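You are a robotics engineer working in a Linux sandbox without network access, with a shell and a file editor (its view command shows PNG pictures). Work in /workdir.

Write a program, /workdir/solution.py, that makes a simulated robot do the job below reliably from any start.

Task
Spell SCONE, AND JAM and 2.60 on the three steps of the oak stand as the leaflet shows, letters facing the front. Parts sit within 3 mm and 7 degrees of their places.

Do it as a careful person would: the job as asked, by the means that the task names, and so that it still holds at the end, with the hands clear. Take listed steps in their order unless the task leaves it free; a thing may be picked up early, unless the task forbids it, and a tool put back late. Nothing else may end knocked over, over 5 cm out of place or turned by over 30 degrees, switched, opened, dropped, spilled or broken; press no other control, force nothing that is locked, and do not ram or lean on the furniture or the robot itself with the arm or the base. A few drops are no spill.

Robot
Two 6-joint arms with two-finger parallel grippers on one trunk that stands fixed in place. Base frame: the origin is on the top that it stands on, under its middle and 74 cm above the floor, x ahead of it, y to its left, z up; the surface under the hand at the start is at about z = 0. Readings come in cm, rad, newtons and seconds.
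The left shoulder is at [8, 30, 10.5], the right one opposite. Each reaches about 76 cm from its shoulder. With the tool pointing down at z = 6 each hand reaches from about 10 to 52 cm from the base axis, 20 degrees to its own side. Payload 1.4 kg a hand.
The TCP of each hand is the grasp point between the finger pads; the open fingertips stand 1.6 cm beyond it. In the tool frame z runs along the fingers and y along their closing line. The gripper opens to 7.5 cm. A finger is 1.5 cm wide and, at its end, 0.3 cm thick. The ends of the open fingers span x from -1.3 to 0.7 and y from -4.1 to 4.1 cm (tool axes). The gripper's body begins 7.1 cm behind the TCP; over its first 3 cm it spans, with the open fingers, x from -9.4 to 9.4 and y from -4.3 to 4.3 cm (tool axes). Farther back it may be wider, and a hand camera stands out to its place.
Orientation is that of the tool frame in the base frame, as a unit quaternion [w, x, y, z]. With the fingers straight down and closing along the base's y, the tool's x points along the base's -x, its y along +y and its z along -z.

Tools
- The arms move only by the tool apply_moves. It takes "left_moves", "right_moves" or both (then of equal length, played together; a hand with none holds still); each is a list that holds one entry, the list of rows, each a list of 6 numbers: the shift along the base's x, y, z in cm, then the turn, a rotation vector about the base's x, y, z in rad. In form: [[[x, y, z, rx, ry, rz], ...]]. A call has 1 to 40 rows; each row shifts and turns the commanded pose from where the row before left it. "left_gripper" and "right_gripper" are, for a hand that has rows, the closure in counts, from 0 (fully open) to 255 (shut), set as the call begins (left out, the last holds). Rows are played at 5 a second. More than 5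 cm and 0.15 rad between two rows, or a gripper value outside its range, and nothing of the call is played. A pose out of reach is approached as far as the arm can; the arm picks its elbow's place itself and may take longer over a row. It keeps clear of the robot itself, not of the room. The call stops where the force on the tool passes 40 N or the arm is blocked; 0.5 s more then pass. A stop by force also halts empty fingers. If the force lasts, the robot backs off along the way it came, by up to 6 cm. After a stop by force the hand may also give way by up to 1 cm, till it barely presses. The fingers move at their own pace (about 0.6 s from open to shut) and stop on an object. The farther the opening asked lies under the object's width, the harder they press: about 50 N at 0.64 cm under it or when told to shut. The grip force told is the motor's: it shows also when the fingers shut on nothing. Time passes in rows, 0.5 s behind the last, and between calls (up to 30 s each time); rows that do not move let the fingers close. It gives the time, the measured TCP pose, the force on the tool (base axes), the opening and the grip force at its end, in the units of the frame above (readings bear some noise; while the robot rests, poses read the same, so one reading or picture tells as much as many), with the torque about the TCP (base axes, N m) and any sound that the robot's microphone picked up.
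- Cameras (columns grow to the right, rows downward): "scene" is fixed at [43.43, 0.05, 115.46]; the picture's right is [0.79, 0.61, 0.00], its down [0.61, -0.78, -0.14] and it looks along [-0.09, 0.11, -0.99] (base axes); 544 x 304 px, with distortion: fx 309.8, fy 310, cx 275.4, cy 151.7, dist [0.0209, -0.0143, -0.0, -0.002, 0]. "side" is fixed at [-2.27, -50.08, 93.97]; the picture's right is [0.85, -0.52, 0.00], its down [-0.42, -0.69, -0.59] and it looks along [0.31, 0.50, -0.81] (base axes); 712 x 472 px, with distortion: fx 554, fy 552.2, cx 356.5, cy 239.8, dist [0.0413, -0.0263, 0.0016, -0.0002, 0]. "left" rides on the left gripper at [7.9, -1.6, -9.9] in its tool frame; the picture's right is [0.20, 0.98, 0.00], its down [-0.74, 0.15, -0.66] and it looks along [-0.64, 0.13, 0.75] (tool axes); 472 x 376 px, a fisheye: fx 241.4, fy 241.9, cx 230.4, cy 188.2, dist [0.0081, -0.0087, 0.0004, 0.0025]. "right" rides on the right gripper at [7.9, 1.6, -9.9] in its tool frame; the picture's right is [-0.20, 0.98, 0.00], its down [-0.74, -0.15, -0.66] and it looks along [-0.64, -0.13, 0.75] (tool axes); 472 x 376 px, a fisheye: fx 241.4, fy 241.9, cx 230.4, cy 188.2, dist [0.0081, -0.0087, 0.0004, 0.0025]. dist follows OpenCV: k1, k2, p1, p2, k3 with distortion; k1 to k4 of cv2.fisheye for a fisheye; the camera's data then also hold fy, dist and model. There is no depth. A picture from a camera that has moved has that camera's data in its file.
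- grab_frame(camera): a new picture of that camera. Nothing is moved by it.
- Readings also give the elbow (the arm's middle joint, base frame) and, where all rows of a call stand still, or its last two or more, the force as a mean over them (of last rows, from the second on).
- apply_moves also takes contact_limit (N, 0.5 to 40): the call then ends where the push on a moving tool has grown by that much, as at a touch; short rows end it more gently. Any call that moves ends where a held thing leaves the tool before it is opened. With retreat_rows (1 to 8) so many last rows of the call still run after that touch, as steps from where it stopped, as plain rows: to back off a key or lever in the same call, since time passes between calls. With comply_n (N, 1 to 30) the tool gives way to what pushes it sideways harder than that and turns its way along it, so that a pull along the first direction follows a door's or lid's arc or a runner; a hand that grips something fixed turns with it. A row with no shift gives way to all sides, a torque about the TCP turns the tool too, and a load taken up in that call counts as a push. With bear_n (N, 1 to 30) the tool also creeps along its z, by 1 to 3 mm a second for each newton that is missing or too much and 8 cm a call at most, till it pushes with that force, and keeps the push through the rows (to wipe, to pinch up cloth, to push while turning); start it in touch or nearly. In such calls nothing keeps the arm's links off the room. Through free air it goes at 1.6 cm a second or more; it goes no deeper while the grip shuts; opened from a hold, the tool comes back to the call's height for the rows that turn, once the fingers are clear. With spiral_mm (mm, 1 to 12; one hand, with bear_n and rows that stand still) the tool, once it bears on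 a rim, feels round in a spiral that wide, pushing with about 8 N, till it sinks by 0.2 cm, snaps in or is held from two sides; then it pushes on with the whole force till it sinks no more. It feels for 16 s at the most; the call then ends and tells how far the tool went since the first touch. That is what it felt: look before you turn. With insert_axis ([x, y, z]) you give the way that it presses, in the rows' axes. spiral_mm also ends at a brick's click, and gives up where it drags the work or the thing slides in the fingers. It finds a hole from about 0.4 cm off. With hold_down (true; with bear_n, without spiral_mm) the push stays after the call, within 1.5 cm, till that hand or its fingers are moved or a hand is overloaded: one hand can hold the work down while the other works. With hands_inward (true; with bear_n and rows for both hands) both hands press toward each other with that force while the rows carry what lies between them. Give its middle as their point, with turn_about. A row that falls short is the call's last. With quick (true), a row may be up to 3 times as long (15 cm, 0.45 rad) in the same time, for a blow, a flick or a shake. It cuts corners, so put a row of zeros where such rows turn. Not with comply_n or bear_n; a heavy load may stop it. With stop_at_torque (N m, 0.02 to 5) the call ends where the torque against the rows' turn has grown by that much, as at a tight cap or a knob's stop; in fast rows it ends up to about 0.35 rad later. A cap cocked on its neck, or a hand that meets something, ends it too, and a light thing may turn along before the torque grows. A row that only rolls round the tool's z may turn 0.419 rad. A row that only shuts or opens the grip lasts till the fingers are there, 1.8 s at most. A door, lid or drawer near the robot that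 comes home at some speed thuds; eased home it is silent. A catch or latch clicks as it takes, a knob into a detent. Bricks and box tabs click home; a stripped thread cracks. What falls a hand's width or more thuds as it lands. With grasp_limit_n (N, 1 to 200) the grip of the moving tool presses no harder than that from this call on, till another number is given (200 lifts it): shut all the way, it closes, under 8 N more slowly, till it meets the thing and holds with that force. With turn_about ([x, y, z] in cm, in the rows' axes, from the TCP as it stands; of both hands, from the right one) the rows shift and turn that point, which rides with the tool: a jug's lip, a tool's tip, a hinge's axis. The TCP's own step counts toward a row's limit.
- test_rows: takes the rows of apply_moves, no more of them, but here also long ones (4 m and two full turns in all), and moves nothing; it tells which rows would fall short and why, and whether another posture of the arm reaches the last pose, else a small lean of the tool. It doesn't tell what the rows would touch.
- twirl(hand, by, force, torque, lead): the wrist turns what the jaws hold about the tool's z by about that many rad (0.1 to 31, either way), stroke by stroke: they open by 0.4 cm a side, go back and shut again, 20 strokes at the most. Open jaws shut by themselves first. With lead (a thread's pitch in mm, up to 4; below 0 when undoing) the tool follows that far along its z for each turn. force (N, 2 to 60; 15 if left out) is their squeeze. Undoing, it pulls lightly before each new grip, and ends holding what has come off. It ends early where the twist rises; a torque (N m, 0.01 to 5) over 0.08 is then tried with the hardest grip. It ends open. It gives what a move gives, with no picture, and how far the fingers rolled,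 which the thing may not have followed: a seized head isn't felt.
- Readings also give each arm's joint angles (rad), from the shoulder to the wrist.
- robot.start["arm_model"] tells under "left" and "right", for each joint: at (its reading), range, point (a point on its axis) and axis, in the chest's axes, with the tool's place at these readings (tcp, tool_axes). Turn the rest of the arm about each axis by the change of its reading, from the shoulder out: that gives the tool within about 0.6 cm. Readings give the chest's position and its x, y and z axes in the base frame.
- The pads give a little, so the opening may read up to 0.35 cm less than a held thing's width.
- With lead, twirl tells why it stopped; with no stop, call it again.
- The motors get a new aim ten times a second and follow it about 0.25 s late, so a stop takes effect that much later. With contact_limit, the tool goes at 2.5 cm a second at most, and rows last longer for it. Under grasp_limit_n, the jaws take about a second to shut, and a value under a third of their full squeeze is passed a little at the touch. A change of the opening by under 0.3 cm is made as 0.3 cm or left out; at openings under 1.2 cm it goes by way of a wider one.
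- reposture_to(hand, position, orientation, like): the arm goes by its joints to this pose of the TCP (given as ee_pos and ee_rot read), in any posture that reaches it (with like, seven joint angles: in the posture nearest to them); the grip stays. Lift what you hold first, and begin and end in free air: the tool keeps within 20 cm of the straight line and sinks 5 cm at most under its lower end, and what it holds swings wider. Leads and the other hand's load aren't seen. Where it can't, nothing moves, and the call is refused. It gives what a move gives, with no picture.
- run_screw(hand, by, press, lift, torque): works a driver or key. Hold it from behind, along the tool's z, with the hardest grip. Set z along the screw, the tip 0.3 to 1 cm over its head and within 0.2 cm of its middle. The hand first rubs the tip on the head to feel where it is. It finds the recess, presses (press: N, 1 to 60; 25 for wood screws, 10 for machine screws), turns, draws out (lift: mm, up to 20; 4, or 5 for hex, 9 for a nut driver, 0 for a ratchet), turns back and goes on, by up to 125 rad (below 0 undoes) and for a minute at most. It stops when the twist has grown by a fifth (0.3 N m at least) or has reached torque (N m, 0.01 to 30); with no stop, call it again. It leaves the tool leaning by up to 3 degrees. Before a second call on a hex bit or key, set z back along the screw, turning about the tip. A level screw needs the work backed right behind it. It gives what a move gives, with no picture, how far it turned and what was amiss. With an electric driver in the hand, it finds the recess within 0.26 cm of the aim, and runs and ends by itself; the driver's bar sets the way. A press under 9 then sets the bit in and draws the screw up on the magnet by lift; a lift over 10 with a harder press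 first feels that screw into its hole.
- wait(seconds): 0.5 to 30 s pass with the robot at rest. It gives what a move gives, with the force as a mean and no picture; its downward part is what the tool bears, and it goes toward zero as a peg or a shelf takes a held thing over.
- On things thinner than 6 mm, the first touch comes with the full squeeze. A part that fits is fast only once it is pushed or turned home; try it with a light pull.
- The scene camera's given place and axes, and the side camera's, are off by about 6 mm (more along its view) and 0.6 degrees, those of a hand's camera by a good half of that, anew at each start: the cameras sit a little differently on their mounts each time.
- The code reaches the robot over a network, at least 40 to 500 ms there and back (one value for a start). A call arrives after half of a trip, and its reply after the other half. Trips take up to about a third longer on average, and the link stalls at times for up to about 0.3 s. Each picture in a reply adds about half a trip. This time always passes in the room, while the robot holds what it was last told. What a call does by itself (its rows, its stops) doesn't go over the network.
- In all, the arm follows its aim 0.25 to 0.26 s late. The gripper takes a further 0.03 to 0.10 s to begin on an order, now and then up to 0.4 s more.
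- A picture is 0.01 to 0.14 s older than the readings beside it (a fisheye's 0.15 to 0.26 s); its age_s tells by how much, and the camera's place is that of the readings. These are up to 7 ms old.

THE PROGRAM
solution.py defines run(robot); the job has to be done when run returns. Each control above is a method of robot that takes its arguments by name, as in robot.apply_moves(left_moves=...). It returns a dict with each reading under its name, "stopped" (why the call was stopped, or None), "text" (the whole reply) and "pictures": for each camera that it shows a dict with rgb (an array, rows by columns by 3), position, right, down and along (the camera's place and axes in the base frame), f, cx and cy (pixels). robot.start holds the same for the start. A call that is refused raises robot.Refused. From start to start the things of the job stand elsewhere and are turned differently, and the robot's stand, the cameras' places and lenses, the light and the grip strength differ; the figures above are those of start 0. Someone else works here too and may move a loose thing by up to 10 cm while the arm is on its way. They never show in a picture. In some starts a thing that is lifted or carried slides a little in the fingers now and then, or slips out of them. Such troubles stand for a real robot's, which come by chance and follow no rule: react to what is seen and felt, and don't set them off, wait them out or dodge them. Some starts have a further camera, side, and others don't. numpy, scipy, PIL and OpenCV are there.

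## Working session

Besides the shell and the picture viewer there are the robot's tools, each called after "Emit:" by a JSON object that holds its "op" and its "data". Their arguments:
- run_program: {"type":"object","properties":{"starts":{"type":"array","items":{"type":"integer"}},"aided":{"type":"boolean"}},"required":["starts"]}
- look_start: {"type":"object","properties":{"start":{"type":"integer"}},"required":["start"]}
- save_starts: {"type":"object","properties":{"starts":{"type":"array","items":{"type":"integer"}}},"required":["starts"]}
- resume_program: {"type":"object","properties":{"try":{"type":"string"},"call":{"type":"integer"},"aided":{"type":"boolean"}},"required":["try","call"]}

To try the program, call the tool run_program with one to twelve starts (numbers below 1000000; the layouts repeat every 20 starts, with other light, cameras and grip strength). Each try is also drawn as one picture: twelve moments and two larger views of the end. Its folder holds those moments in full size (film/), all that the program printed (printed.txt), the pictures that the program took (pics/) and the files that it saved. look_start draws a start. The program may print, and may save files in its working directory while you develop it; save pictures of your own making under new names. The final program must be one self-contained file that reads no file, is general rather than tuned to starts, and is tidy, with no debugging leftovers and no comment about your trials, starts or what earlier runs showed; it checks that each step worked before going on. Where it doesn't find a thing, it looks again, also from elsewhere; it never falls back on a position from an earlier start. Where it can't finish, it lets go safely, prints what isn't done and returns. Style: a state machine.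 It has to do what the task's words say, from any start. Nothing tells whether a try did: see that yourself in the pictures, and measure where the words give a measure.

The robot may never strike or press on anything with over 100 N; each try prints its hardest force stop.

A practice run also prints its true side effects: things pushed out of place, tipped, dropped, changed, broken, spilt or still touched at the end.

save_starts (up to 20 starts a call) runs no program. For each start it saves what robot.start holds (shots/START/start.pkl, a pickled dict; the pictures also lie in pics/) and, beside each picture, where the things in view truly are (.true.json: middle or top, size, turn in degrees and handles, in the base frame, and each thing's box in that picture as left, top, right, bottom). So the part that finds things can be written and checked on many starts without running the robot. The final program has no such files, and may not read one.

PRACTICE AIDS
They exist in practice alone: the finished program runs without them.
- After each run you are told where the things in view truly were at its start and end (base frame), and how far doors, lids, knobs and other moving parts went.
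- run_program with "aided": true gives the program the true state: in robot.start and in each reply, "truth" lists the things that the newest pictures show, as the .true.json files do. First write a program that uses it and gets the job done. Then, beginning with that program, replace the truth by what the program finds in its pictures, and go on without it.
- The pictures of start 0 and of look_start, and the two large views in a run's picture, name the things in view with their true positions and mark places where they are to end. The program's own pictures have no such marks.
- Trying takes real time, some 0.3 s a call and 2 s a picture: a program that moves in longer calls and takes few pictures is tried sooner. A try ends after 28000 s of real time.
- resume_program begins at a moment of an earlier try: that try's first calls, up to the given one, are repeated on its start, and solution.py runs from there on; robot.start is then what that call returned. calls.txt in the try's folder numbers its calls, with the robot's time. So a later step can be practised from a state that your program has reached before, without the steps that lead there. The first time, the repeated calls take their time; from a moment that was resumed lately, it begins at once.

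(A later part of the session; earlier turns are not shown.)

View /workdir/runs/002_start8/pics/000_side.png

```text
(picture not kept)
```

```bash
cd /workdir; python3 -c "
import cv2,numpy as np
ims=[cv2.putText(cv2.imread(f'shots/{s}/pics/000_side.png'),str(s),(5,25),0,1,(0,255,255),2) for s in [9,10,15,3]]
cv2.imwrite('v/sd_a.png',np.vstack([np.hstack(ims[i:i+2]) for i in range(0,4,2)]))
"; cat shots/1/pics/000_scene.true.json | head -c 1500; ls runs runs/*
```

```text
{"time_s": 0.0, "things": [{"name": "oak letter stand", "centre": [34.0, 0.0, 10.8], "size": [29.0, 16.6, 19.6], "yaw": -90.0, "tilt": 0, "foot_top_z": [1.0, 20.6], "box": [238, 86, 355, 177]}, {"name": "letter a tile", "centre": [45.0, 35.2, 3.8], "size": [3.2, 0.9, 5.6], "yaw": -90.0, "tilt": 0, "foot_top_z": [1.0, 6.6], "box": [168, 108, 176, 118]}, {"name": "letter a tile", "centre": [45.0, 29.0, 3.8], "size": [3.2, 0.9, 5.6], "yaw": -90.0, "tilt": 0, "foot_top_z": [1.0, 6.6], "box": [185, 108, 197, 117]}, {"name": "letter c tile", "centre": [45.0, 22.8, 3.8], "size": [3.2, 0.9, 5.6], "yaw": -90.0, "tilt": 0, "foot_top_z": [1.0, 6.6], "box": [207, 106, 221, 116]}, {"name": "letter d tile", "centre": [36.5, 35.2, 3.8], "size": [3.2, 0.9, 5.6], "yaw": -90.0, "tilt": 0, "foot_top_z": [1.0, 6.6]}, {"name": "letter e tile", "centre": [36.5, 29.0, 3.8], "size": [3.2, 0.9, 5.6], "yaw": -90.0, "tilt": 0, "foot_top_z": [1.0, 6.6], "box": [185, 136, 199, 144]}, {"name": "letter j tile", "centre": [36.5, 22.8, 3.8], "size": [3.2, 0.9, 5.6], "yaw": -90.0, "tilt": 0, "foot_top_z": [1.0, 6.6], "box": [207, 134, 221, 144]}, {"name": "letter m tile", "centre": [28.0, 35.2, 3.8], "size": [3.2, 0.9, 5.6], "yaw": -90.0, "tilt": 0, "foot_top_z": [1.0, 6.6]}, {"name": "letter n tile", "centre": [28.0, 29.0, 3.8], "size":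 [3.2, 0.9, 5.6], "yaw": -90.0, "tilt": 0, "foot_top_z": [1.0, 6.6], "box": [184, 165, 199, 173]}, {"name": "letter n tile", "centre": [28.0, 22.8, 3.8], "size": [3.2, 0.9, 5.runs:
002_start8

runs/002_start8:
pics
```

View /workdir/v/sd_a.png

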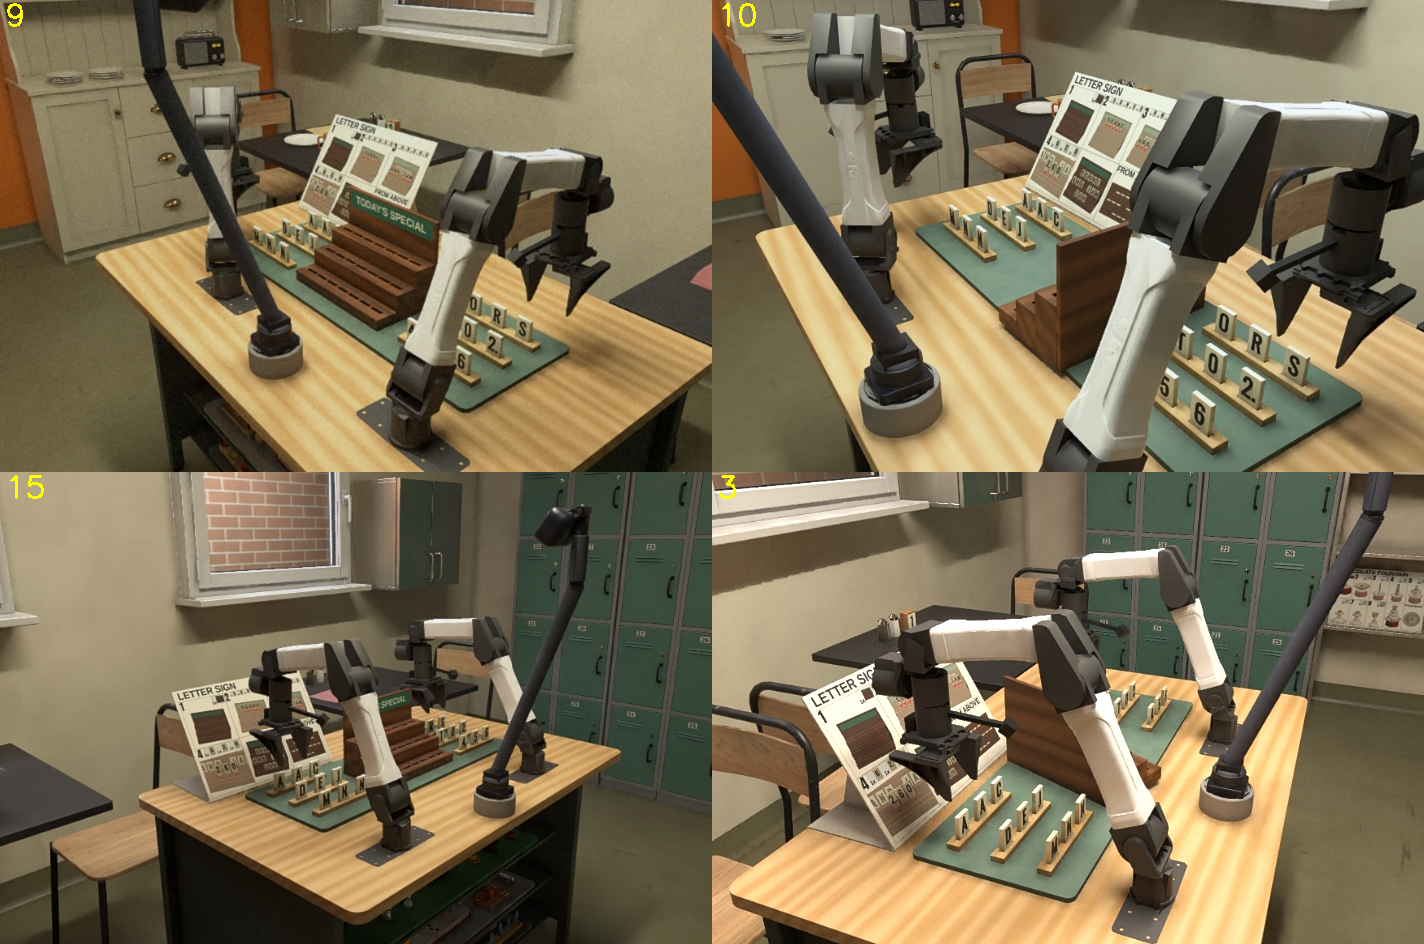

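```bash
cd /workdir; mkdir -p dev; cat > dev/kin.py <<'E'
import numpy as np, pickle
from scipy.spatial.transform import Rotation as Rot
def fk_model(m,q,chest=np.array([0,0,10.5])):
    T=np.eye(4); T[:3,:3]=np.array(m['tool_axes']).T; T[:3,3]=m['tcp']
    for i in range(6,-1,-1):
        a=np.array(m['axis'][i]); 
        if not a.any(): continue
        R=Rot.from_rotvec(a/np.linalg.norm(a)*(q[i]-m['at'][i])).as_matrix(); p=np.array(m['point'][i])
        M=np.eye(4); M[:3,:3]=R; M[:3,3]=p-R@p; T=M@T
    T[:3,3]+=chest
    return T
if __name__=='__main__':
  np.set_printoptions(precision=4,suppress=True)
  for s in [0,1,9,10]:
    st=pickle.load(open(f'shots/{s}/start.pkl','rb'))
    for h in ['left','right']:
        m=st['arm_model'][h]; P=np.array(m['point']); A=np.array(m['axis']); q=np.array(m['at'])
        u=P[3]-P[1]; f=P[4]-P[3]
        W=P[5]+A[5]*((P[6]-P[5])@A[5])
        Rt=np.array(m['tool_axes']).T
        el=lambda v:np.arctan2(v[2],np.hypot(v[0],v[1]))
        w=W-P[4]
        rad=P[1]-P[0]; rad[2]=0; rad/=np.linalg.norm(rad)
        e2=lambda v:np.arctan2(v[2],v@rad)
        print(s,h,'L',np.linalg.norm(u).round(2),np.linalg.norm(f).round(2),np.linalg.norm(w).round(2),'tcp-W',Rt.T@(m['tcp']-W),'ang',np.array([e2(u)+q[1],e2(f)+q[1]+q[3],e2(w)+q[1]+q[3]+q[4]]),q)
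        print('     ',Rot.from_matrix(fk_model(m,[0,.4,0,1.3,np.pi-1.7,np.pi/2,0])[:3,:3]).as_quat(),fk_model(m,[0,.4,0,1.3,np.pi-1.7,np.pi/2,0])[:3,3])
E
python3 dev/kin.py
```

```text
0 left L 26.4 25.23 7.41 tcp-W [ 4.4061  0.0059 16.6228] ang [1.5708 1.8113 1.5713] [0.0042 0.4335 0.     1.2956 1.4128 1.5666 0.0049]
      [ 0.0001  1.     -0.      0.    ] [38.9484 30.0028 13.5873]
0 right L 26.4 25.23 7.4 tcp-W [ 4.3992  0.0011 16.6243] ang [1.5709 1.8109 1.5702] [0.004  0.4341 0.     1.2716 1.4291 1.5668 0.0059]
      [-0.  1. -0.  0.] [ 38.9495 -29.999   13.5865]
1 left L 26.41 25.22 7.4 tcp-W [ 4.3926  0.0041 16.6385] ang [1.5707 1.8111 1.5703] [0.0047 0.4355 0.     1.2668 1.439  1.5678 0.0056]
      [-0.0001  1.      0.     -0.0001] [38.9503 30.0032 13.577 ]
1 right L 26.4 25.23 7.4 tcp-W [ 4.4003  0.0006 16.6323] ang [1.5708 1.8108 1.5709] [0.004  0.4335 0.     1.272  1.4397 1.5666 0.0052]
      [-0.      1.      0.     -0.0001] [ 38.9539 -29.9978  13.5808]
9 left L 26.41 25.23 7.4 tcp-W [ 4.3954 -0.0047 16.6287] ang [1.5711 1.8108 1.5711] [-1.0158  0.0243  0.      1.7993  1.3151  1.5778 -1.0139]
      [-0.0001  1.     -0.     -0.0001] [38.95   29.9971 13.587 ]
9 right L 26.4 25.23 7.4 tcp-W [ 4.4023  0.0054 16.6351] ang [1.571  1.8109 1.5704] [0.004  0.432  0.     1.2936 1.4167 1.5687 0.0077]
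      [-0.      1.      0.      0.0001] [ 38.9517 -29.9942  13.5808]
10 left L 26.4 25.23 7.4 tcp-W [ 4.4012 -0.0005 16.6297] ang [1.5705 1.8109 1.5698] [-0.9071  0.0489  0.      1.7481  1.3395  1.5804 -0.9025]
      [ 0.  1. -0.  0.] [38.9444 30.0009 13.576 ]
10 right L 26.41 25.22 7.39 tcp-W [ 4.4027 -0.0051 16.6377] ang [1.5709 1.8105 1.571 ] [0.0042 0.4348 0.     1.2697 1.439  1.5691 0.0091]
      [ 0.      1.      0.     -0.0001] [ 38.9452 -30.0005  13.576 ]
```

```bash
cd /workdir; cat > dev/base.py <<'E'
import numpy as np, pickle, cv2
from scipy.spatial.transform import Rotation as Rot
SIDE={'left':1,'right':-1}
DOWN=np.diag([-1.,1,-1])
L1,L2,L3=26.4,25.23,7.4
TOOL=np.array([4.4,0,16.63])
LO=np.array([-2.58,-1.536,0.035,-1.536,0.035,-2.059]); HI=np.array([3.02,2.059,3.054,1.536,3.107,2.059])
def rv(v): return Rot.from_rotvec(v).as_matrix()
def rx(a): return rv([a,0,0])
def ry(a): return rv([0,a,0])
def rz(a): return rv([0,0,a])
def pose(R,p):
    T=np.eye(4); T[:3,:3]=R; T[:3,3]=p; return T
def inv(T):
    return pose(T[:3,:3].T,-T[:3,:3].T@T[:3,3])
def ik(h,T):
    s=SIDE[h]; T=np.asarray(T); R=T[...,:3,:3]; W=T[...,:3,3]-R@TOOL-np.array([6,30*s,10.5])
    psi=np.arctan2(W[...,1],W[...,0]); c,n=np.cos(psi)[...,None],np.sin(psi)[...,None]
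    N=R@DOWN; M0=c*N[...,0,:]+n*N[...,1,:]; M1=-n*N[...,0,:]+c*N[...,1,:]; M2=N[...,2,:]
    a=np.arctan2(M0[...,2],M2[...,2]); b=-np.arcsin(np.clip(M1[...,2],-1,1)); g=np.arctan2(M1[...,0],M1[...,1])
    r=np.hypot(W[...,0],W[...,1])-2+L3*np.sin(a); z=W[...,2]+L3*np.cos(a)
    d=np.hypot(r,z); ca=(L1**2+d**2-L2**2)/(2*L1*d); cb=(L2**2+d**2-L1**2)/(2*L2*d)
    bad=np.abs(ca)>1
    e=np.arctan2(z,r); q1=np.pi/2-e-np.arccos(np.clip(ca,-1,1)); q3=1.8109-q1-e+np.arccos(np.clip(cb,-1,1))
    q=np.stack([-s*psi,q1,q3,a+np.pi-q1-q3,s*b+np.pi/2,s*g],-1)
    return np.where(bad[...,None],np.nan,q)
def margin(q): return np.nan_to_num(np.minimum(q-LO,HI-q).min(-1),nan=-9)
def fk(h,q):
    s=SIDE[h]; a=q[1]+q[2]+q[3]-np.pi; Z=rz(-s*q[0]); e=1.8109-q[1]-q[2]
    W=np.array([2+L1*np.sin(q[1])+L2*np.cos(e)-L3*np.sin(a),0,L1*np.cos(q[1])+L2*np.sin(e)-L3*np.cos(a)])
    R=Z@ry(a)@rx(s*(q[4]-np.pi/2))@rz(s*q[5])@DOWN
    return pose(R,np.array([6,30*s,10.5])+Z@W+R@TOOL)
def tcp(r,h):
    w,x,y,z=r[h+'_ee_rot']; return pose(Rot.from_quat([x,y,z,w]).as_matrix(),r[h+'_ee_pos'])
def joints(r,h): return np.delete(np.array(r[h+'_joint angles']),2)
def campose(p):
    R=np.stack([p['right'],p['down'],p['along']],1); u,_,v=np.linalg.svd(R); return pose(u@v,p['position'])
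def project(p,X):
    X=np.asarray(X,float); d=p['dist']
    if p['model']=='fisheye':
        r=np.hypot(X[...,0],X[...,1])+1e-12; t=np.arctan2(r,X[...,2]); t2=t*t
        k=t*(1+t2*(d[0]+t2*(d[1]+t2*(d[2]+t2*d[3]))))/r; x=X[...,0]*k; y=X[...,1]*k
    else:
        a=X[...,0]/X[...,2]; b=X[...,1]/X[...,2]; r2=np.minimum(a*a+b*b,2.); k=1+r2*(d[0]+r2*(d[1]+r2*d[4]))
        x=a*k+2*d[2]*a*b+d[3]*(r2+2*a*a); y=b*k+d[2]*(r2+2*b*b)+2*d[3]*a*b
    return np.stack([p['f']*x+p['cx'],p['fy']*y+p['cy']],-1)
def unproject(p,uv):
    uv=np.asarray(uv,float); x=(uv[...,0]-p['cx'])/p['f']; y=(uv[...,1]-p['cy'])/p['fy']; d=p['dist']
    if p['model']=='fisheye':
        r=np.hypot(x,y)+1e-12; t=r.copy()
        for _ in range(6): t2=t*t; t=r/(1+t2*(d[0]+t2*(d[1]+t2*(d[2]+t2*d[3]))))
        return np.stack([x/r*np.sin(t),y/r*np.sin(t),np.cos(t)],-1)
    a,b=x.copy(),y.copy()
    for _ in range(8):
        r2=a*a+b*b; k=1+r2*(d[0]+r2*(d[1]+r2*d[4]))
        a,b=(x-2*d[2]*a*b-d[3]*(r2+2*a*a))/k,(y-d[2]*(r2+2*b*b)-2*d[3]*a*b)/k
    v=np.stack([a,b,np.ones_like(a)],-1); return v/np.linalg.norm(v,axis=-1,keepdims=True)
def xf(T,X): return np.asarray(X)@T[:3,:3].T+T[:3,3]
def rows_between(A,B,step=4.5,turn=0.14):
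    d=B[:3,3]-A[:3,3]; w=Rot.from_matrix(B[:3,:3]@A[:3,:3].T).as_rotvec()
    n=max(1,int(np.ceil(max(np.linalg.norm(d)/step,np.linalg.norm(w)/turn))))
    return [list(map(float,np.r_[d,w]/n))]*n
E
python3 -c "
import sys; sys.path.insert(0,'dev')
from base import *
import kin
np.set_printoptions(precision=3,suppress=True)
st=pickle.load(open('shots/9/start.pkl','rb'))
for h in SIDE:
  for q in [[.3,.5,1.2,1.,1.2,.7],[-.5,.9,.8,1.3,2.,-1.7]]:
    T=fk(h,q); print(ik(h,T), np.abs(T-kin.fk_model(st['arm_model'][h],np.insert(q,2,0))).max())
  print(inv(tcp(st,h))@campose(st['pictures'][h]))
for t in [0,10,20,30,40,50]:
  print(t,[[ (x,z) for z in range(40,0,-1) if margin(ik('left',pose(ry(-np.radians(t))@DOWN,[x,30,z])))>0][:1] for x in range(15,65,5)])
"
```

```text
[0.3 0.5 1.2 1.  1.2 0.7] 0.012196690288426737
[-0.5  0.9  0.8  1.3  2.  -1.7] 0.006198505330683446
[[ 0.205 -0.738 -0.643  7.943]
 [ 0.979  0.154  0.135 -1.584]
 [-0.001 -0.658  0.753 -9.972]
 [ 0.     0.     0.     1.   ]]
[0.3 0.5 1.2 1.  1.2 0.7] 0.008119279076524322
[-0.5  0.9  0.8  1.3  2.  -1.7] 0.006015298615835718
[[-0.201 -0.74  -0.642  7.856]
 [ 0.98  -0.152 -0.131  1.578]
 [-0.001 -0.656  0.755 -9.937]
 [ 0.     0.     0.     1.   ]]
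0 [[(15, 14)], [(20, 16)], [(25, 17)], [(30, 17)], [(35, 17)], [(40, 15)], [(45, 12)], [(50, 6)], [], []]
10 [[(15, 16)], [(20, 19)], [(25, 21)], [(30, 21)], [(35, 21)], [(40, 20)], [(45, 17)], [(50, 14)], [(55, 6)], []]
20 [[(15, 18)], [(20, 22)], [(25, 24)], [(30, 25)], [(35, 26)], [(40, 25)], [(45, 23)], [(50, 20)], [(55, 15)], [(60, 5)]]
30 [[(15, 21)], [(20, 26)], [(25, 28)], [(30, 30)], [(35, 30)], [(40, 30)], [(45, 28)], [(50, 26)], [(55, 21)], [(60, 14)]]
40 [[(15, 25)], [(20, 30)], [(25, 33)], [(30, 34)], [(35, 35)], [(40, 35)], [(45, 33)], [(50, 31)], [(55, 27)], [(60, 22)]]
50 [[], [(20, 35)], [(25, 38)], [(30, 39)], [(35, 40)], [(40, 39)], [(45, 38)], [(50, 36)], [(55, 32)], [(60, 28)]]
```

```bash
cd /workdir; cat > dev/ex.py <<'E'
import time
LOG=[]
class Bot:
    def __init__(s,robot):
        s.robot=robot; s.r=robot.start; s.cmd={h:tcp(s.r,h) for h in SIDE}
    def rows(s,h,rows,**kw):
        t=time.time()
        for i in range(0,len(rows),40):
            s.r=s.robot.apply_moves(**{h+'_moves':[rows[i:i+40]]},**kw)
        for w in rows:
            s.cmd[h]=pose(rv(w[3:])@s.cmd[h][:3,:3],s.cmd[h][:3,3]+w[:3])
        m=tcp(s.r,h)
        print(h,'t',s.r['clock'],'real %.1f'%(time.time()-t),'err',np.round(m[:3,3]-s.cmd[h][:3,3],2),np.round(np.degrees(Rot.from_matrix(m[:3,:3]@s.cmd[h][:3,:3].T).as_rotvec()),2),'F',s.r[h+'_force'],'gap',s.r[h+'_finger_gap'],s.r['stopped'],list(s.r.get('pictures',{})))
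    def go(s,h,T,**kw):
        if margin(ik(h,T))<0: print('!! unreachable',np.round(ik(h,T),2))
        s.rows(h,rows_between(s.cmd[h],T),**kw)
    def snap(s,cam,tag=''):
        t=time.time()
        r=s.robot.grab_frame(camera=cam); p=dict(r['pictures'][cam])
        LOG.append(dict(tag=tag,cam=cam,pic=p,r={k:v for k,v in s.r.items() if k not in('pictures',)},g={k:v for k,v in r.items() if k!='pictures'}))
        print('snap',len(LOG)-1,cam,tag,'real %.1f'%(time.time()-t))
        return p
def P(x,y,z,yaw=0,tilt=0,lean=0):
    return pose(rz(np.radians(yaw))@ry(-np.radians(tilt))@rx(np.radians(lean))@DOWN,[x,y,z])
def run(robot):
    b=Bot(robot)
    try: body(b)
    finally: pickle.dump(LOG,open('log.pkl','wb'))
E
cat > dev/e1.py <<'E'
def body(b):
    print({k:v for k,v in b.r.items() if k=='truth'})
    b.go('left',P(33,28,22,0,30)); print(b.r['text']); print(b.r.keys()); b.snap('left'); print(LOG[-1]['g'])
    b.go('left',P(42,30,17,0,30)); b.snap('left')
    b.go('left',P(44,20,20,0,40)); b.snap('left')
    b.go('left',P(44,36,22,0,45)); b.snap('left')
    b.go('left',P(25,28,20,0,15)); b.snap('left')
    b.go('right',P(30,-29,16,0,0)); b.snap('right')
    b.go('right',P(22,-29,13,0,0)); b.snap('right')
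    b.go('right',P(24,-22,22,30,20)); b.snap('right')
    b.go('right',P(24,-5,22,20,20)); b.snap('right')
    b.go('right',P(30,-5,20,0,15)); b.snap('right')
    b.go('right',P(22,-3,14,0,0)); b.snap('right')
    b.go('right',P(24,-10,26,40,30)); b.snap('right')
    b.go('right',P(33,-14,24,80,30)); b.snap('right')
    b.go('right',P(33,-7,19,90,25)); b.snap('right'); b.snap('scene'); b.snap('side')
E
cat dev/base.py dev/ex.py dev/e1.py > solution.py
```

```text
(no output)
```

Emit:
{"op": "run_program", "data": {"starts": [1], "aided": true}}

```text
start 1: the program ran to its end; ended at 31 s after 30 calls; force stops 0; side effects: none; picture: runs/003_start1/film.png
truly, at the start (base frame, cm): oak letter stand middle [34.0, 0.0, 10.8], turned -90.0 degrees; letter a tile middle [45.0, 35.2, 3.8], turned -90.0 degrees; letter a tile middle [45.0, 29.0, 3.8], turned -90.0 degrees; letter c tile middle [45.0, 22.8, 3.8], turned -90.0 degrees; letter d tile middle [36.5, 35.2, 3.8], turned -90.0 degrees; letter e tile middle [36.5, 29.0, 3.8], turned -90.0 degrees; letter j tile middle [36.5, 22.8, 3.8], turned -90.0 degrees; letter m tile middle [28.0, 35.2, 3.8], turned -90.0 degrees; letter n tile middle [28.0, 29.0, 3.8], turned -90.0 degrees; letter n tile middle [28.0, 22.8, 3.8], turned -90.0 degrees; letter o tile middle [45.0, -22.8, 3.8], turned -90.0 degrees; letter s tile middle [45.0, -35.2, 3.8], turned -90.0 degrees; figure nought tile middle [36.5, -29.0, 3.8], turned -90.0 degrees; figure two tile middle [36.5, -35.2, 3.8], turned -90.0 degrees; figure six tile middle [28.0, -35.2, 3.8], turned -90.0 degrees; letter r tile middle [45.0, -29.0, 3.8], turned -90.0 degrees
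truly, at the end (base frame, cm): oak letter stand middle [34.0, 0.0, 10.8], turned -90.0 degrees; letter a tile middle [45.0, 35.2, 3.8], turned -90.0 degrees; letter a tile middle [45.0, 29.0, 3.8], turned -90.0 degrees; letter c tile middle [45.0, 22.8, 3.8], turned -90.0 degrees; letter d tile middle [36.5, 35.2, 3.8], turned -90.0 degrees; letter e tile middle [36.5, 29.0, 3.8], turned -90.0 degrees; letter j tile middle [36.5, 22.8, 3.8], turned -90.0 degrees; letter m tile middle [28.0, 35.2, 3.8], turned -90.0 degrees; letter n tile middle [28.0, 29.0, 3.8], turned -90.0 degrees; letter n tile middle [28.0, 22.8, 3.8], turned -90.0 degrees; letter o tile middle [45.0, -22.8, 3.8], turned -90.0 degrees; letter s tile middle [45.0, -35.2, 3.8], turned -90.0 degrees; figure nought tile middle [36.5, -29.0, 3.8], turned -90.0 degrees; figure two tile middle [36.5, -35.2, 3.8], turned -90.0 degrees; figure six tile middle [28.0, -35.2, 3.8], turned -90.0 degrees; letter tile board middle [36.5, 0.0, 1.1], turned -90.0 degrees
tilt': 0, 'foot_top_z': [1.0, 6.6]}, {'name': 'letter o tile', 'centre': [45.0, -22.8, 3.8], 'size': [3.2, 0.9, 5.6], 'yaw': -90.0, 'tilt': 0, 'foot_top_z': [1.0, 6.6]}, {'name': 'letter s tile', 'centre': [45.0, -35.2, 3.8], 'size': [3.2, 0.9, 5.6], 'yaw': -90.0, 'tilt': 0, 'foot_top_z': [1.0, 6.6]}, {'name': 'figure nought tile', 'centre': [36.5, -29.0, 3.8], 'size': [3.2, 0.9, 5.6], 'yaw': -90.0, 'tilt': 0, 'foot_top_z': [1.0, 6.6]}, {'name': 'figure two tile', 'centre': [36.5, -35.2, 3.8], 'size': [3.2, 0.9, 5.6], 'yaw': -90.0, 'tilt': 0, 'foot_top_z': [1.0, 6.6]}, {'name': 'figure six tile', 'centre': [28.0, -35.2, 3.8], 'size': [3.2, 0.9, 5.6], 'yaw': -90.0, 'tilt': 0, 'foot_top_z': [1.0, 6.6]}, {'name': 'letter r tile', 'centre': [45.0,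 -29.0, 3.8], 'size': [3.2, 0.9, 5.6], 'yaw': -90.0, 'tilt': 0, 'foot_top_z': [1.0, 6.6]}]}
left t 3.5 real 1.4 err [ 0.14  0.19 -0.14] [ 0.05 -0.02  0.25] F [0.6, 0.9, -1.6] gap 7.49 None []
snap 1 left  real 1.1
left t 5.6 real 1.5 err [ 0.05  0.19 -0.1 ] [-0.14  0.23 -0.29] F [-1.9, 0.8, -1.7] gap 7.49 None []
snap 2 left  real 1.2
left t 7.8 real 1.8 err [-0.14  0.15 -0.03] [ 0.    0.08 -0.  ] F [0.0, 0.0, 1.1] gap 7.49 None []
snap 3 left  real 1.0
left t 10.2 real 2.0 err [ 0.24 -0.08  0.1 ] [ 0.13 -0.17 -0.1 ] F [1.9, 1.1, 0.3] gap 7.49 None []
snap 4 left  real 1.1
right t 12.2 real 1.5 err [ 0.07  0.03 -0.25] [ 0.34  0.11 -0.  ] F [1.7, -0.1, 0.0] gap 7.49 None []
snap 5 right  real 1.0
right t 14.0 real 1.2 err [ 0.11  0.2  -0.16] [0.34 0.23 0.  ] F [0.7, 0.0, 1.0] gap 7.49 None []
snap 6 right  real 0.9
right t 16.4 real 1.8 err [ 0.11 -0.03 -0.04] [-0.09  0.08 -0.24] F [0.1, -0.1, -1.1] gap 7.49 None []
snap 7 right  real 1.4
right t 18.6 real 1.7 err [-0.24 -0.07 -0.07] [0.26 0.03 0.4 ] F [0.1, -1.6, -1.8] gap 7.49 None []
snap 8 right  real 1.1
right t 20.7 real 1.6 err [ 0.04 -0.    0.01] [-0.01 -0.06  0.11] F [-1.8, -2.0, -1.6] gap 7.49 None []
snap 9 right  real 1.0
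right t 22.7 real 1.4 err [-0.1   0.12  0.12] [-0.11 -0.23 -0.  ] F [1.2, 1.8, 0.4] gap 7.49 None []
snap 10 right  real 1.4
right t 25.4 real 2.1 err [-0.05 -0.04 -0.14] [ 0.    0.04 -0.27] F [0.2, 1.1, 0.7] gap 7.49 None []
snap 11 right  real 1.0
right t 27.8 real 1.7 err [0.02 0.02 0.07] [ 0.17 -0.4  -0.18] F [0.2, 0.2, 0.8] gap 7.49 None []
snap 12 right  real 1.3
right t 29.6 real 1.4 err [-0.01 -0.03 -0.05] [ 0.42 -0.13  0.22] F [0.8, -0.2, 0.4] gap 7.49 None []
snap 13 right  real 1.1
snap 14 scene  real 0.9
snap 15 side  real 1.7
```

```bash
cd /workdir; ls runs/003_start1 runs/003_start1/pics | head -30; grep -v "^{'truth" runs/003_start1/printed.txt | cut -c1-600 | head -32; cat > dev/sheet.py <<'E'
import sys,pickle,cv2,numpy as np
def sheet(ims,out,cols=3,sc=1,labels=None):
    ims=[cv2.resize(i,None,fx=sc,fy=sc,interpolation=cv2.INTER_CUBIC) if sc!=1 else i.copy() for i in ims]
    h=max(i.shape[0] for i in ims); w=max(i.shape[1] for i in ims)
    S=np.zeros((h*((len(ims)+cols-1)//cols),w*cols,3),np.uint8)
    for k,i in enumerate(ims):
        i=np.ascontiguousarray(i)
        if labels: cv2.putText(i,str(labels[k]),(4,16),0,.55,(255,255,0),1 if len(str(labels[k]))>6 else 2)
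        S[k//cols*h:k//cols*h+i.shape[0],k%cols*w:k%cols*w+i.shape[1]]=i
    cv2.imwrite(out,S[...,::-1])
if __name__=='__main__':
    L=pickle.load(open(sys.argv[1]+'/log.pkl','rb')); idx=eval(sys.argv[2])
    sheet([L[i]['pic']['rgb'] for i in idx],'v/a.png',int(sys.argv[3]),float(sys.argv[4]),[f"{i} {L[i]['tag']}" for i in idx])
E
python3 dev/sheet.py runs/003_start1 "range(0,12)" 4 1
```

```text
runs/003_start1:
calls.txt
film
film.png
log.pkl
pics
printed.txt
solution.py

runs/003_start1/pics:
000_left.json
000_left.png
000_right.json
000_right.png
000_scene.json
000_scene.png
000_side.json
000_side.png
002_left.json
002_left.png
004_left.json
004_left.png
007_left.json
007_left.png
009_left.json
009_left.png
011_left.json
011_left.png
014_right.json
014_right.png
left t 1.6 real 1.9 err [ 0.04 -0.   -0.04] [-0.03  0.09  0.11] F [0.6, 0.5, 1.9] gap 7.49 None []
clock: 1.6
left_ee_pos: [33.04, 28.0, 21.96]
left_ee_rot: [0.258, -0.001, 0.966, 0.0]
left_force: [0.6, 0.5, 1.9]
left_moment: [0.01, 0.02, 0.01]
left_finger_gap: 7.49
left_grasp_force: 0.1
left_joint angles: [0.089, -0.253, 0.0, 1.702, 1.173, 1.614, 0.079]
left_elbow: [1.4, 30.39, 36.11]
right_ee_pos: [39.68, -29.74, 13.1]
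right_ee_rot: [-0.002, 0.0, 1.0, 0.003]
right_force: [-0.1, 1.0, 0.6]
right_moment: [-0.02, -0.03, 0.0]
right_finger_gap: 7.49
right_grasp_force: 0.0
right_joint angles: [0.005, 0.433, 0.0, 1.272, 1.44, 1.566, 0.005]
right_elbow: [19.09, -29.89, 34.5]
left joints allow a turn about the tool's z of: [2.269, -2.094]
chest position: [0.01, 0.0, 10.5]
chest axes: [[1.0, 0.0, 0.0], [0.0, 1.0, 0.0], [0.0, 0.0, 1.0]]
dict_keys(['stopped', 'text', 'clock', 'left_ee_pos', 'left_ee_rot', 'left_force', 'left_moment', 'left_finger_gap', 'left_grasp_force', 'left_joint angles', 'left_elbow', 'right_ee_pos', 'right_ee_rot', 'right_force', 'right_moment', 'right_finger_gap', 'right_grasp_force', 'right_joint angles', 'right_elbow', "left joints allow a turn about the tool's z of", 'chest position', 'chest axes', 'truth', 'pictures'])
snap 0 left  real 1.3
{'stopped': None, 'text': 'taken', 'taken': '', 'truth': [{'name': 'oak letter stand', 'centre': [34.0, 0.0, 10.8], 'size': [29.0, 16.6, 19.6], 'yaw': -90.0, 'tilt': 0, 'foot_top_z': [1.0, 20.6]}, {'name': 'letter a tile', 'centre': [45.0, 35.2, 3.8], 'size': [3.2, 0.9, 5.6], 'yaw': -90.0, 'tilt': 0, 'foot_top_z': [1.0, 6.6]}, {'name': 'letter a tile', 'centre': [45.0, 29.0, 3.8], 'size': [3.2, 0.9, 5.6], 'yaw': -90.0, 'tilt': 0, 'foot_top_z': [1.0, 6.6]}, {'name': 'letter c tile', 'centre': [45.0, 22.8, 3.8], 'size': [3.2, 0.9, 5.6], 'yaw': -90.0, 'tilt': 0, 'foot_top_z': [1.0, 6.6]}, {'name'
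left t 3.5 real 1.4 err [ 0.14  0.19 -0.14] [ 0.05 -0.02  0.25] F [0.6, 0.9, -1.6] gap 7.49 None []
snap 1 left  real 1.1
left t 5.6 real 1.5 err [ 0.05  0.19 -0.1 ] [-0.14  0.23 -0.29] F [-1.9, 0.8, -1.7] gap 7.49 None []
snap 2 left  real 1.2
left t 7.8 real 1.8 err [-0.14  0.15 -0.03] [ 0.    0.08 -0.  ] F [0.0, 0.0, 1.1] gap 7.49 None []
snap 3 left  real 1.0
left t 10.2 real 2.0 err [ 0.24 -0.08  0.1 ] [ 0.13 -0.17 -0.1 ] F [1.9, 1.1, 0.3] gap 7.49 None []
snap 4 left  real 1.1
```

View /workdir/v/a.png

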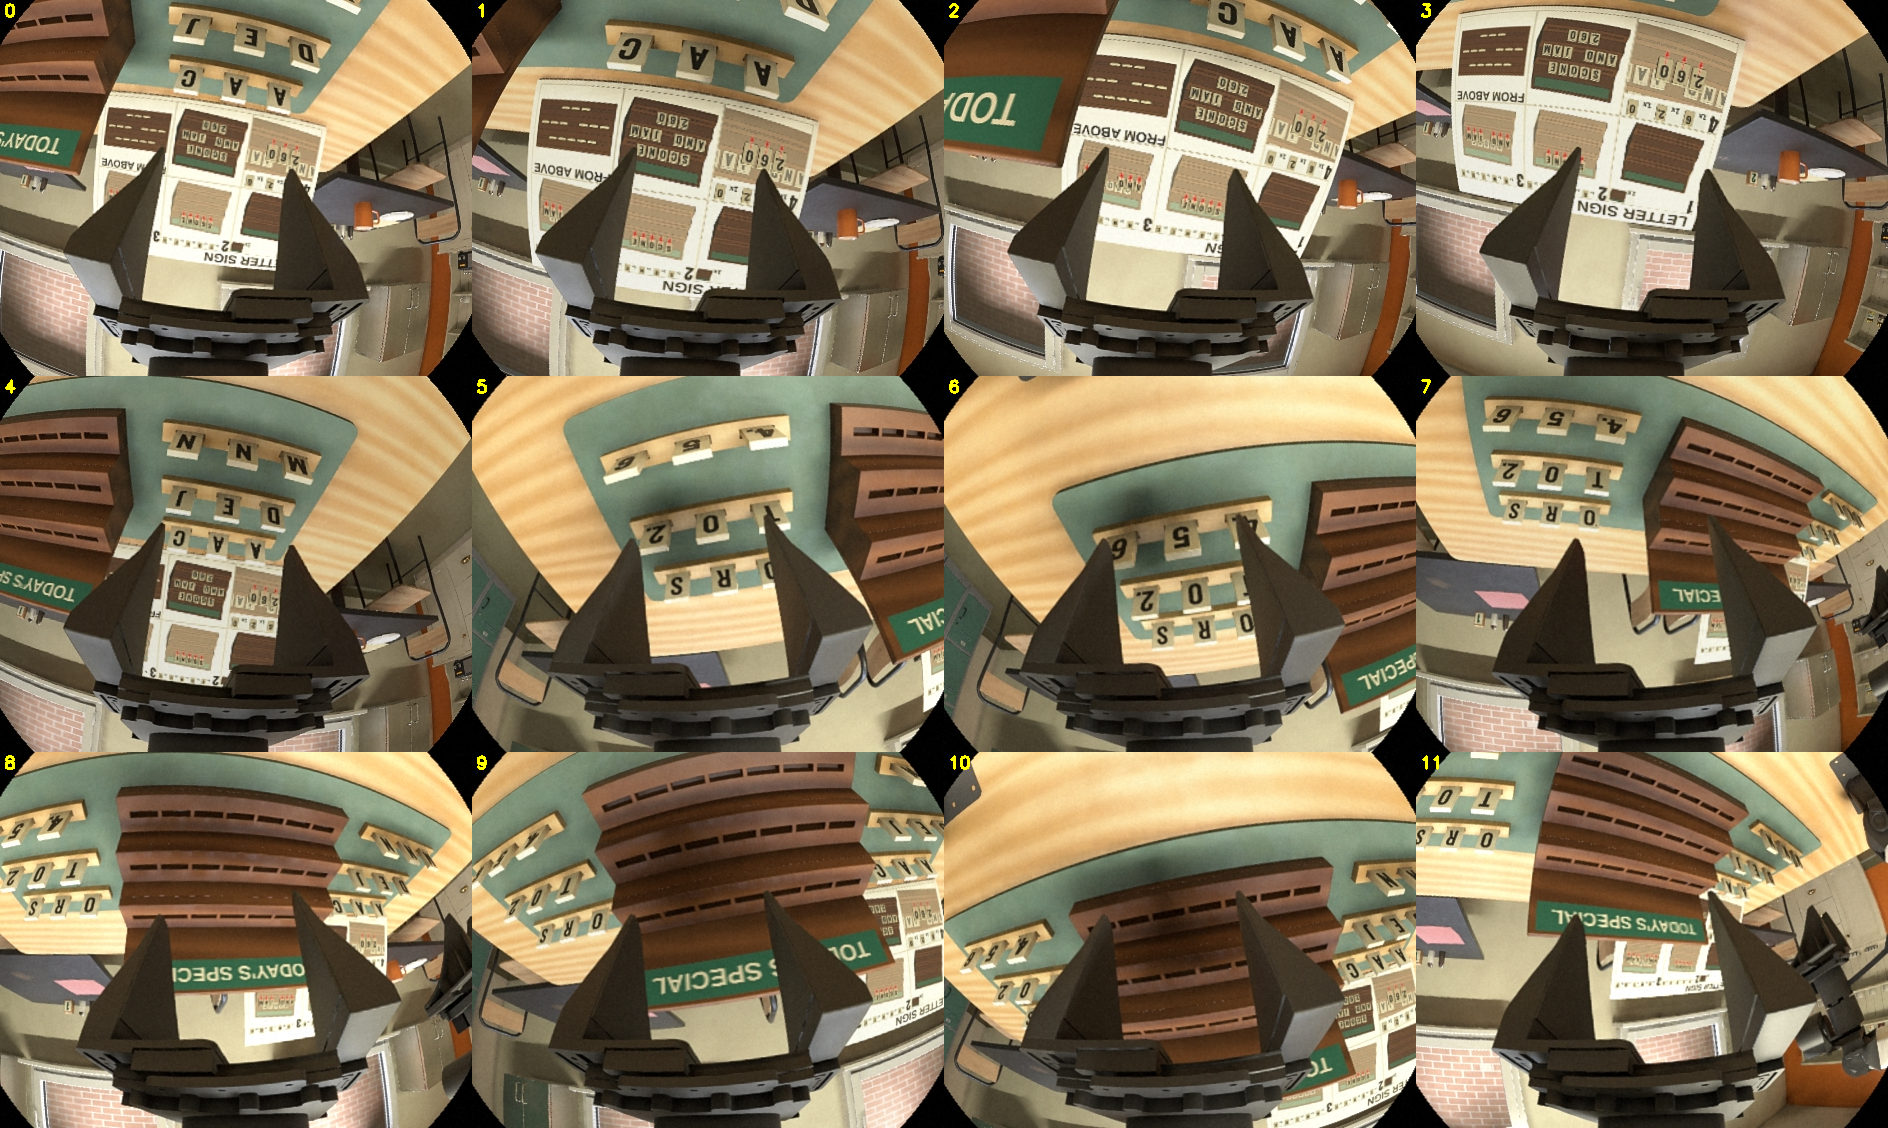

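```bash
cd /workdir; python3 -c "
import pickle,cv2,numpy as np
L=pickle.load(open('runs/003_start1/log.pkl','rb'))
a=L[3]['pic']['rgb'][:240,20:340][::-1,::-1,::-1]; b=L[2]['pic']['rgb'][20:260,100:420][::-1,::-1,::-1]
cv2.imwrite('v/a.png',cv2.resize(np.hstack([a,b]),None,fx=3,fy=3,interpolation=cv2.INTER_CUBIC))
"
```

```text
(no output)
```

View /workdir/v/a.png

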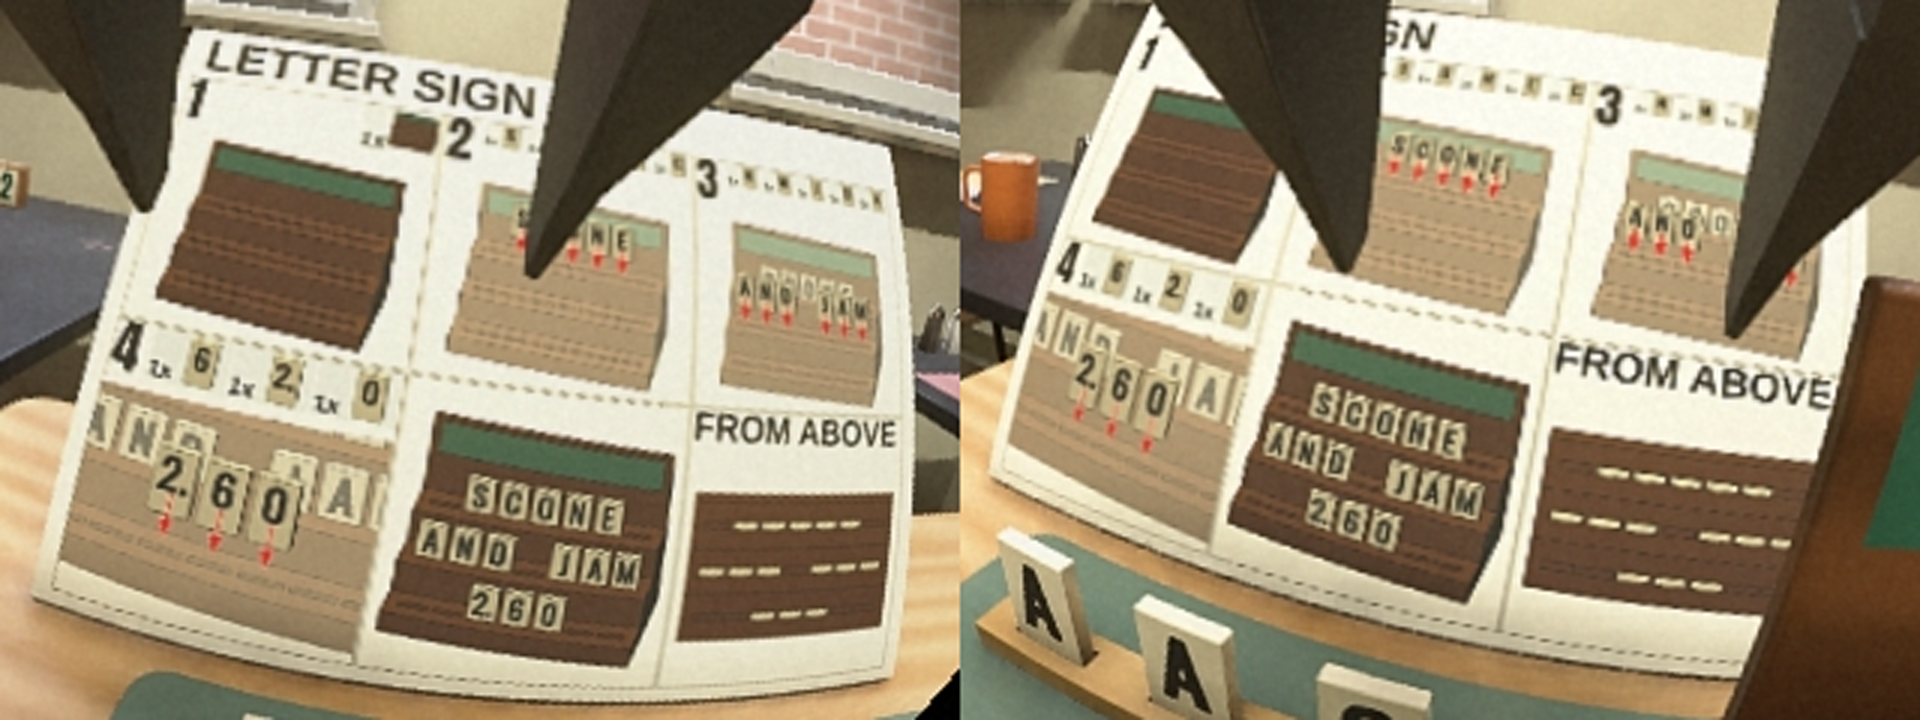

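```bash
cd /workdir; python3 dev/sheet.py runs/003_start1 "[9,13,12,15]" 2 2; python3 -c "
import pickle,cv2,numpy as np,sys
sys.path.insert(0,'dev'); from sheet import sheet
L=pickle.load(open('runs/003_start1/log.pkl','rb'))
sheet([L[i]['pic']['rgb'] for i in [9,13,12,5]],'v/a.png',2,2)
print(L[7]['g']['truth'][-3:])
for l in L:
  for t in l['g']['truth']:
    if 'board' in t['name']: print(t); break
"|tail -2
```

```text
{'name': 'letter tile board', 'centre': [36.5, 0.0, 1.1], 'size': [84.0, 30.0, 2.2], 'yaw': -90.0, 'tilt': 0, 'foot_top_z': [0.0, 2.2]}
{'name': 'letter tile board', 'centre': [36.5, 0.0, 1.1], 'size': [84.0, 30.0, 2.2], 'yaw': -90.0, 'tilt': 0, 'foot_top_z': [0.0, 2.2]}
```

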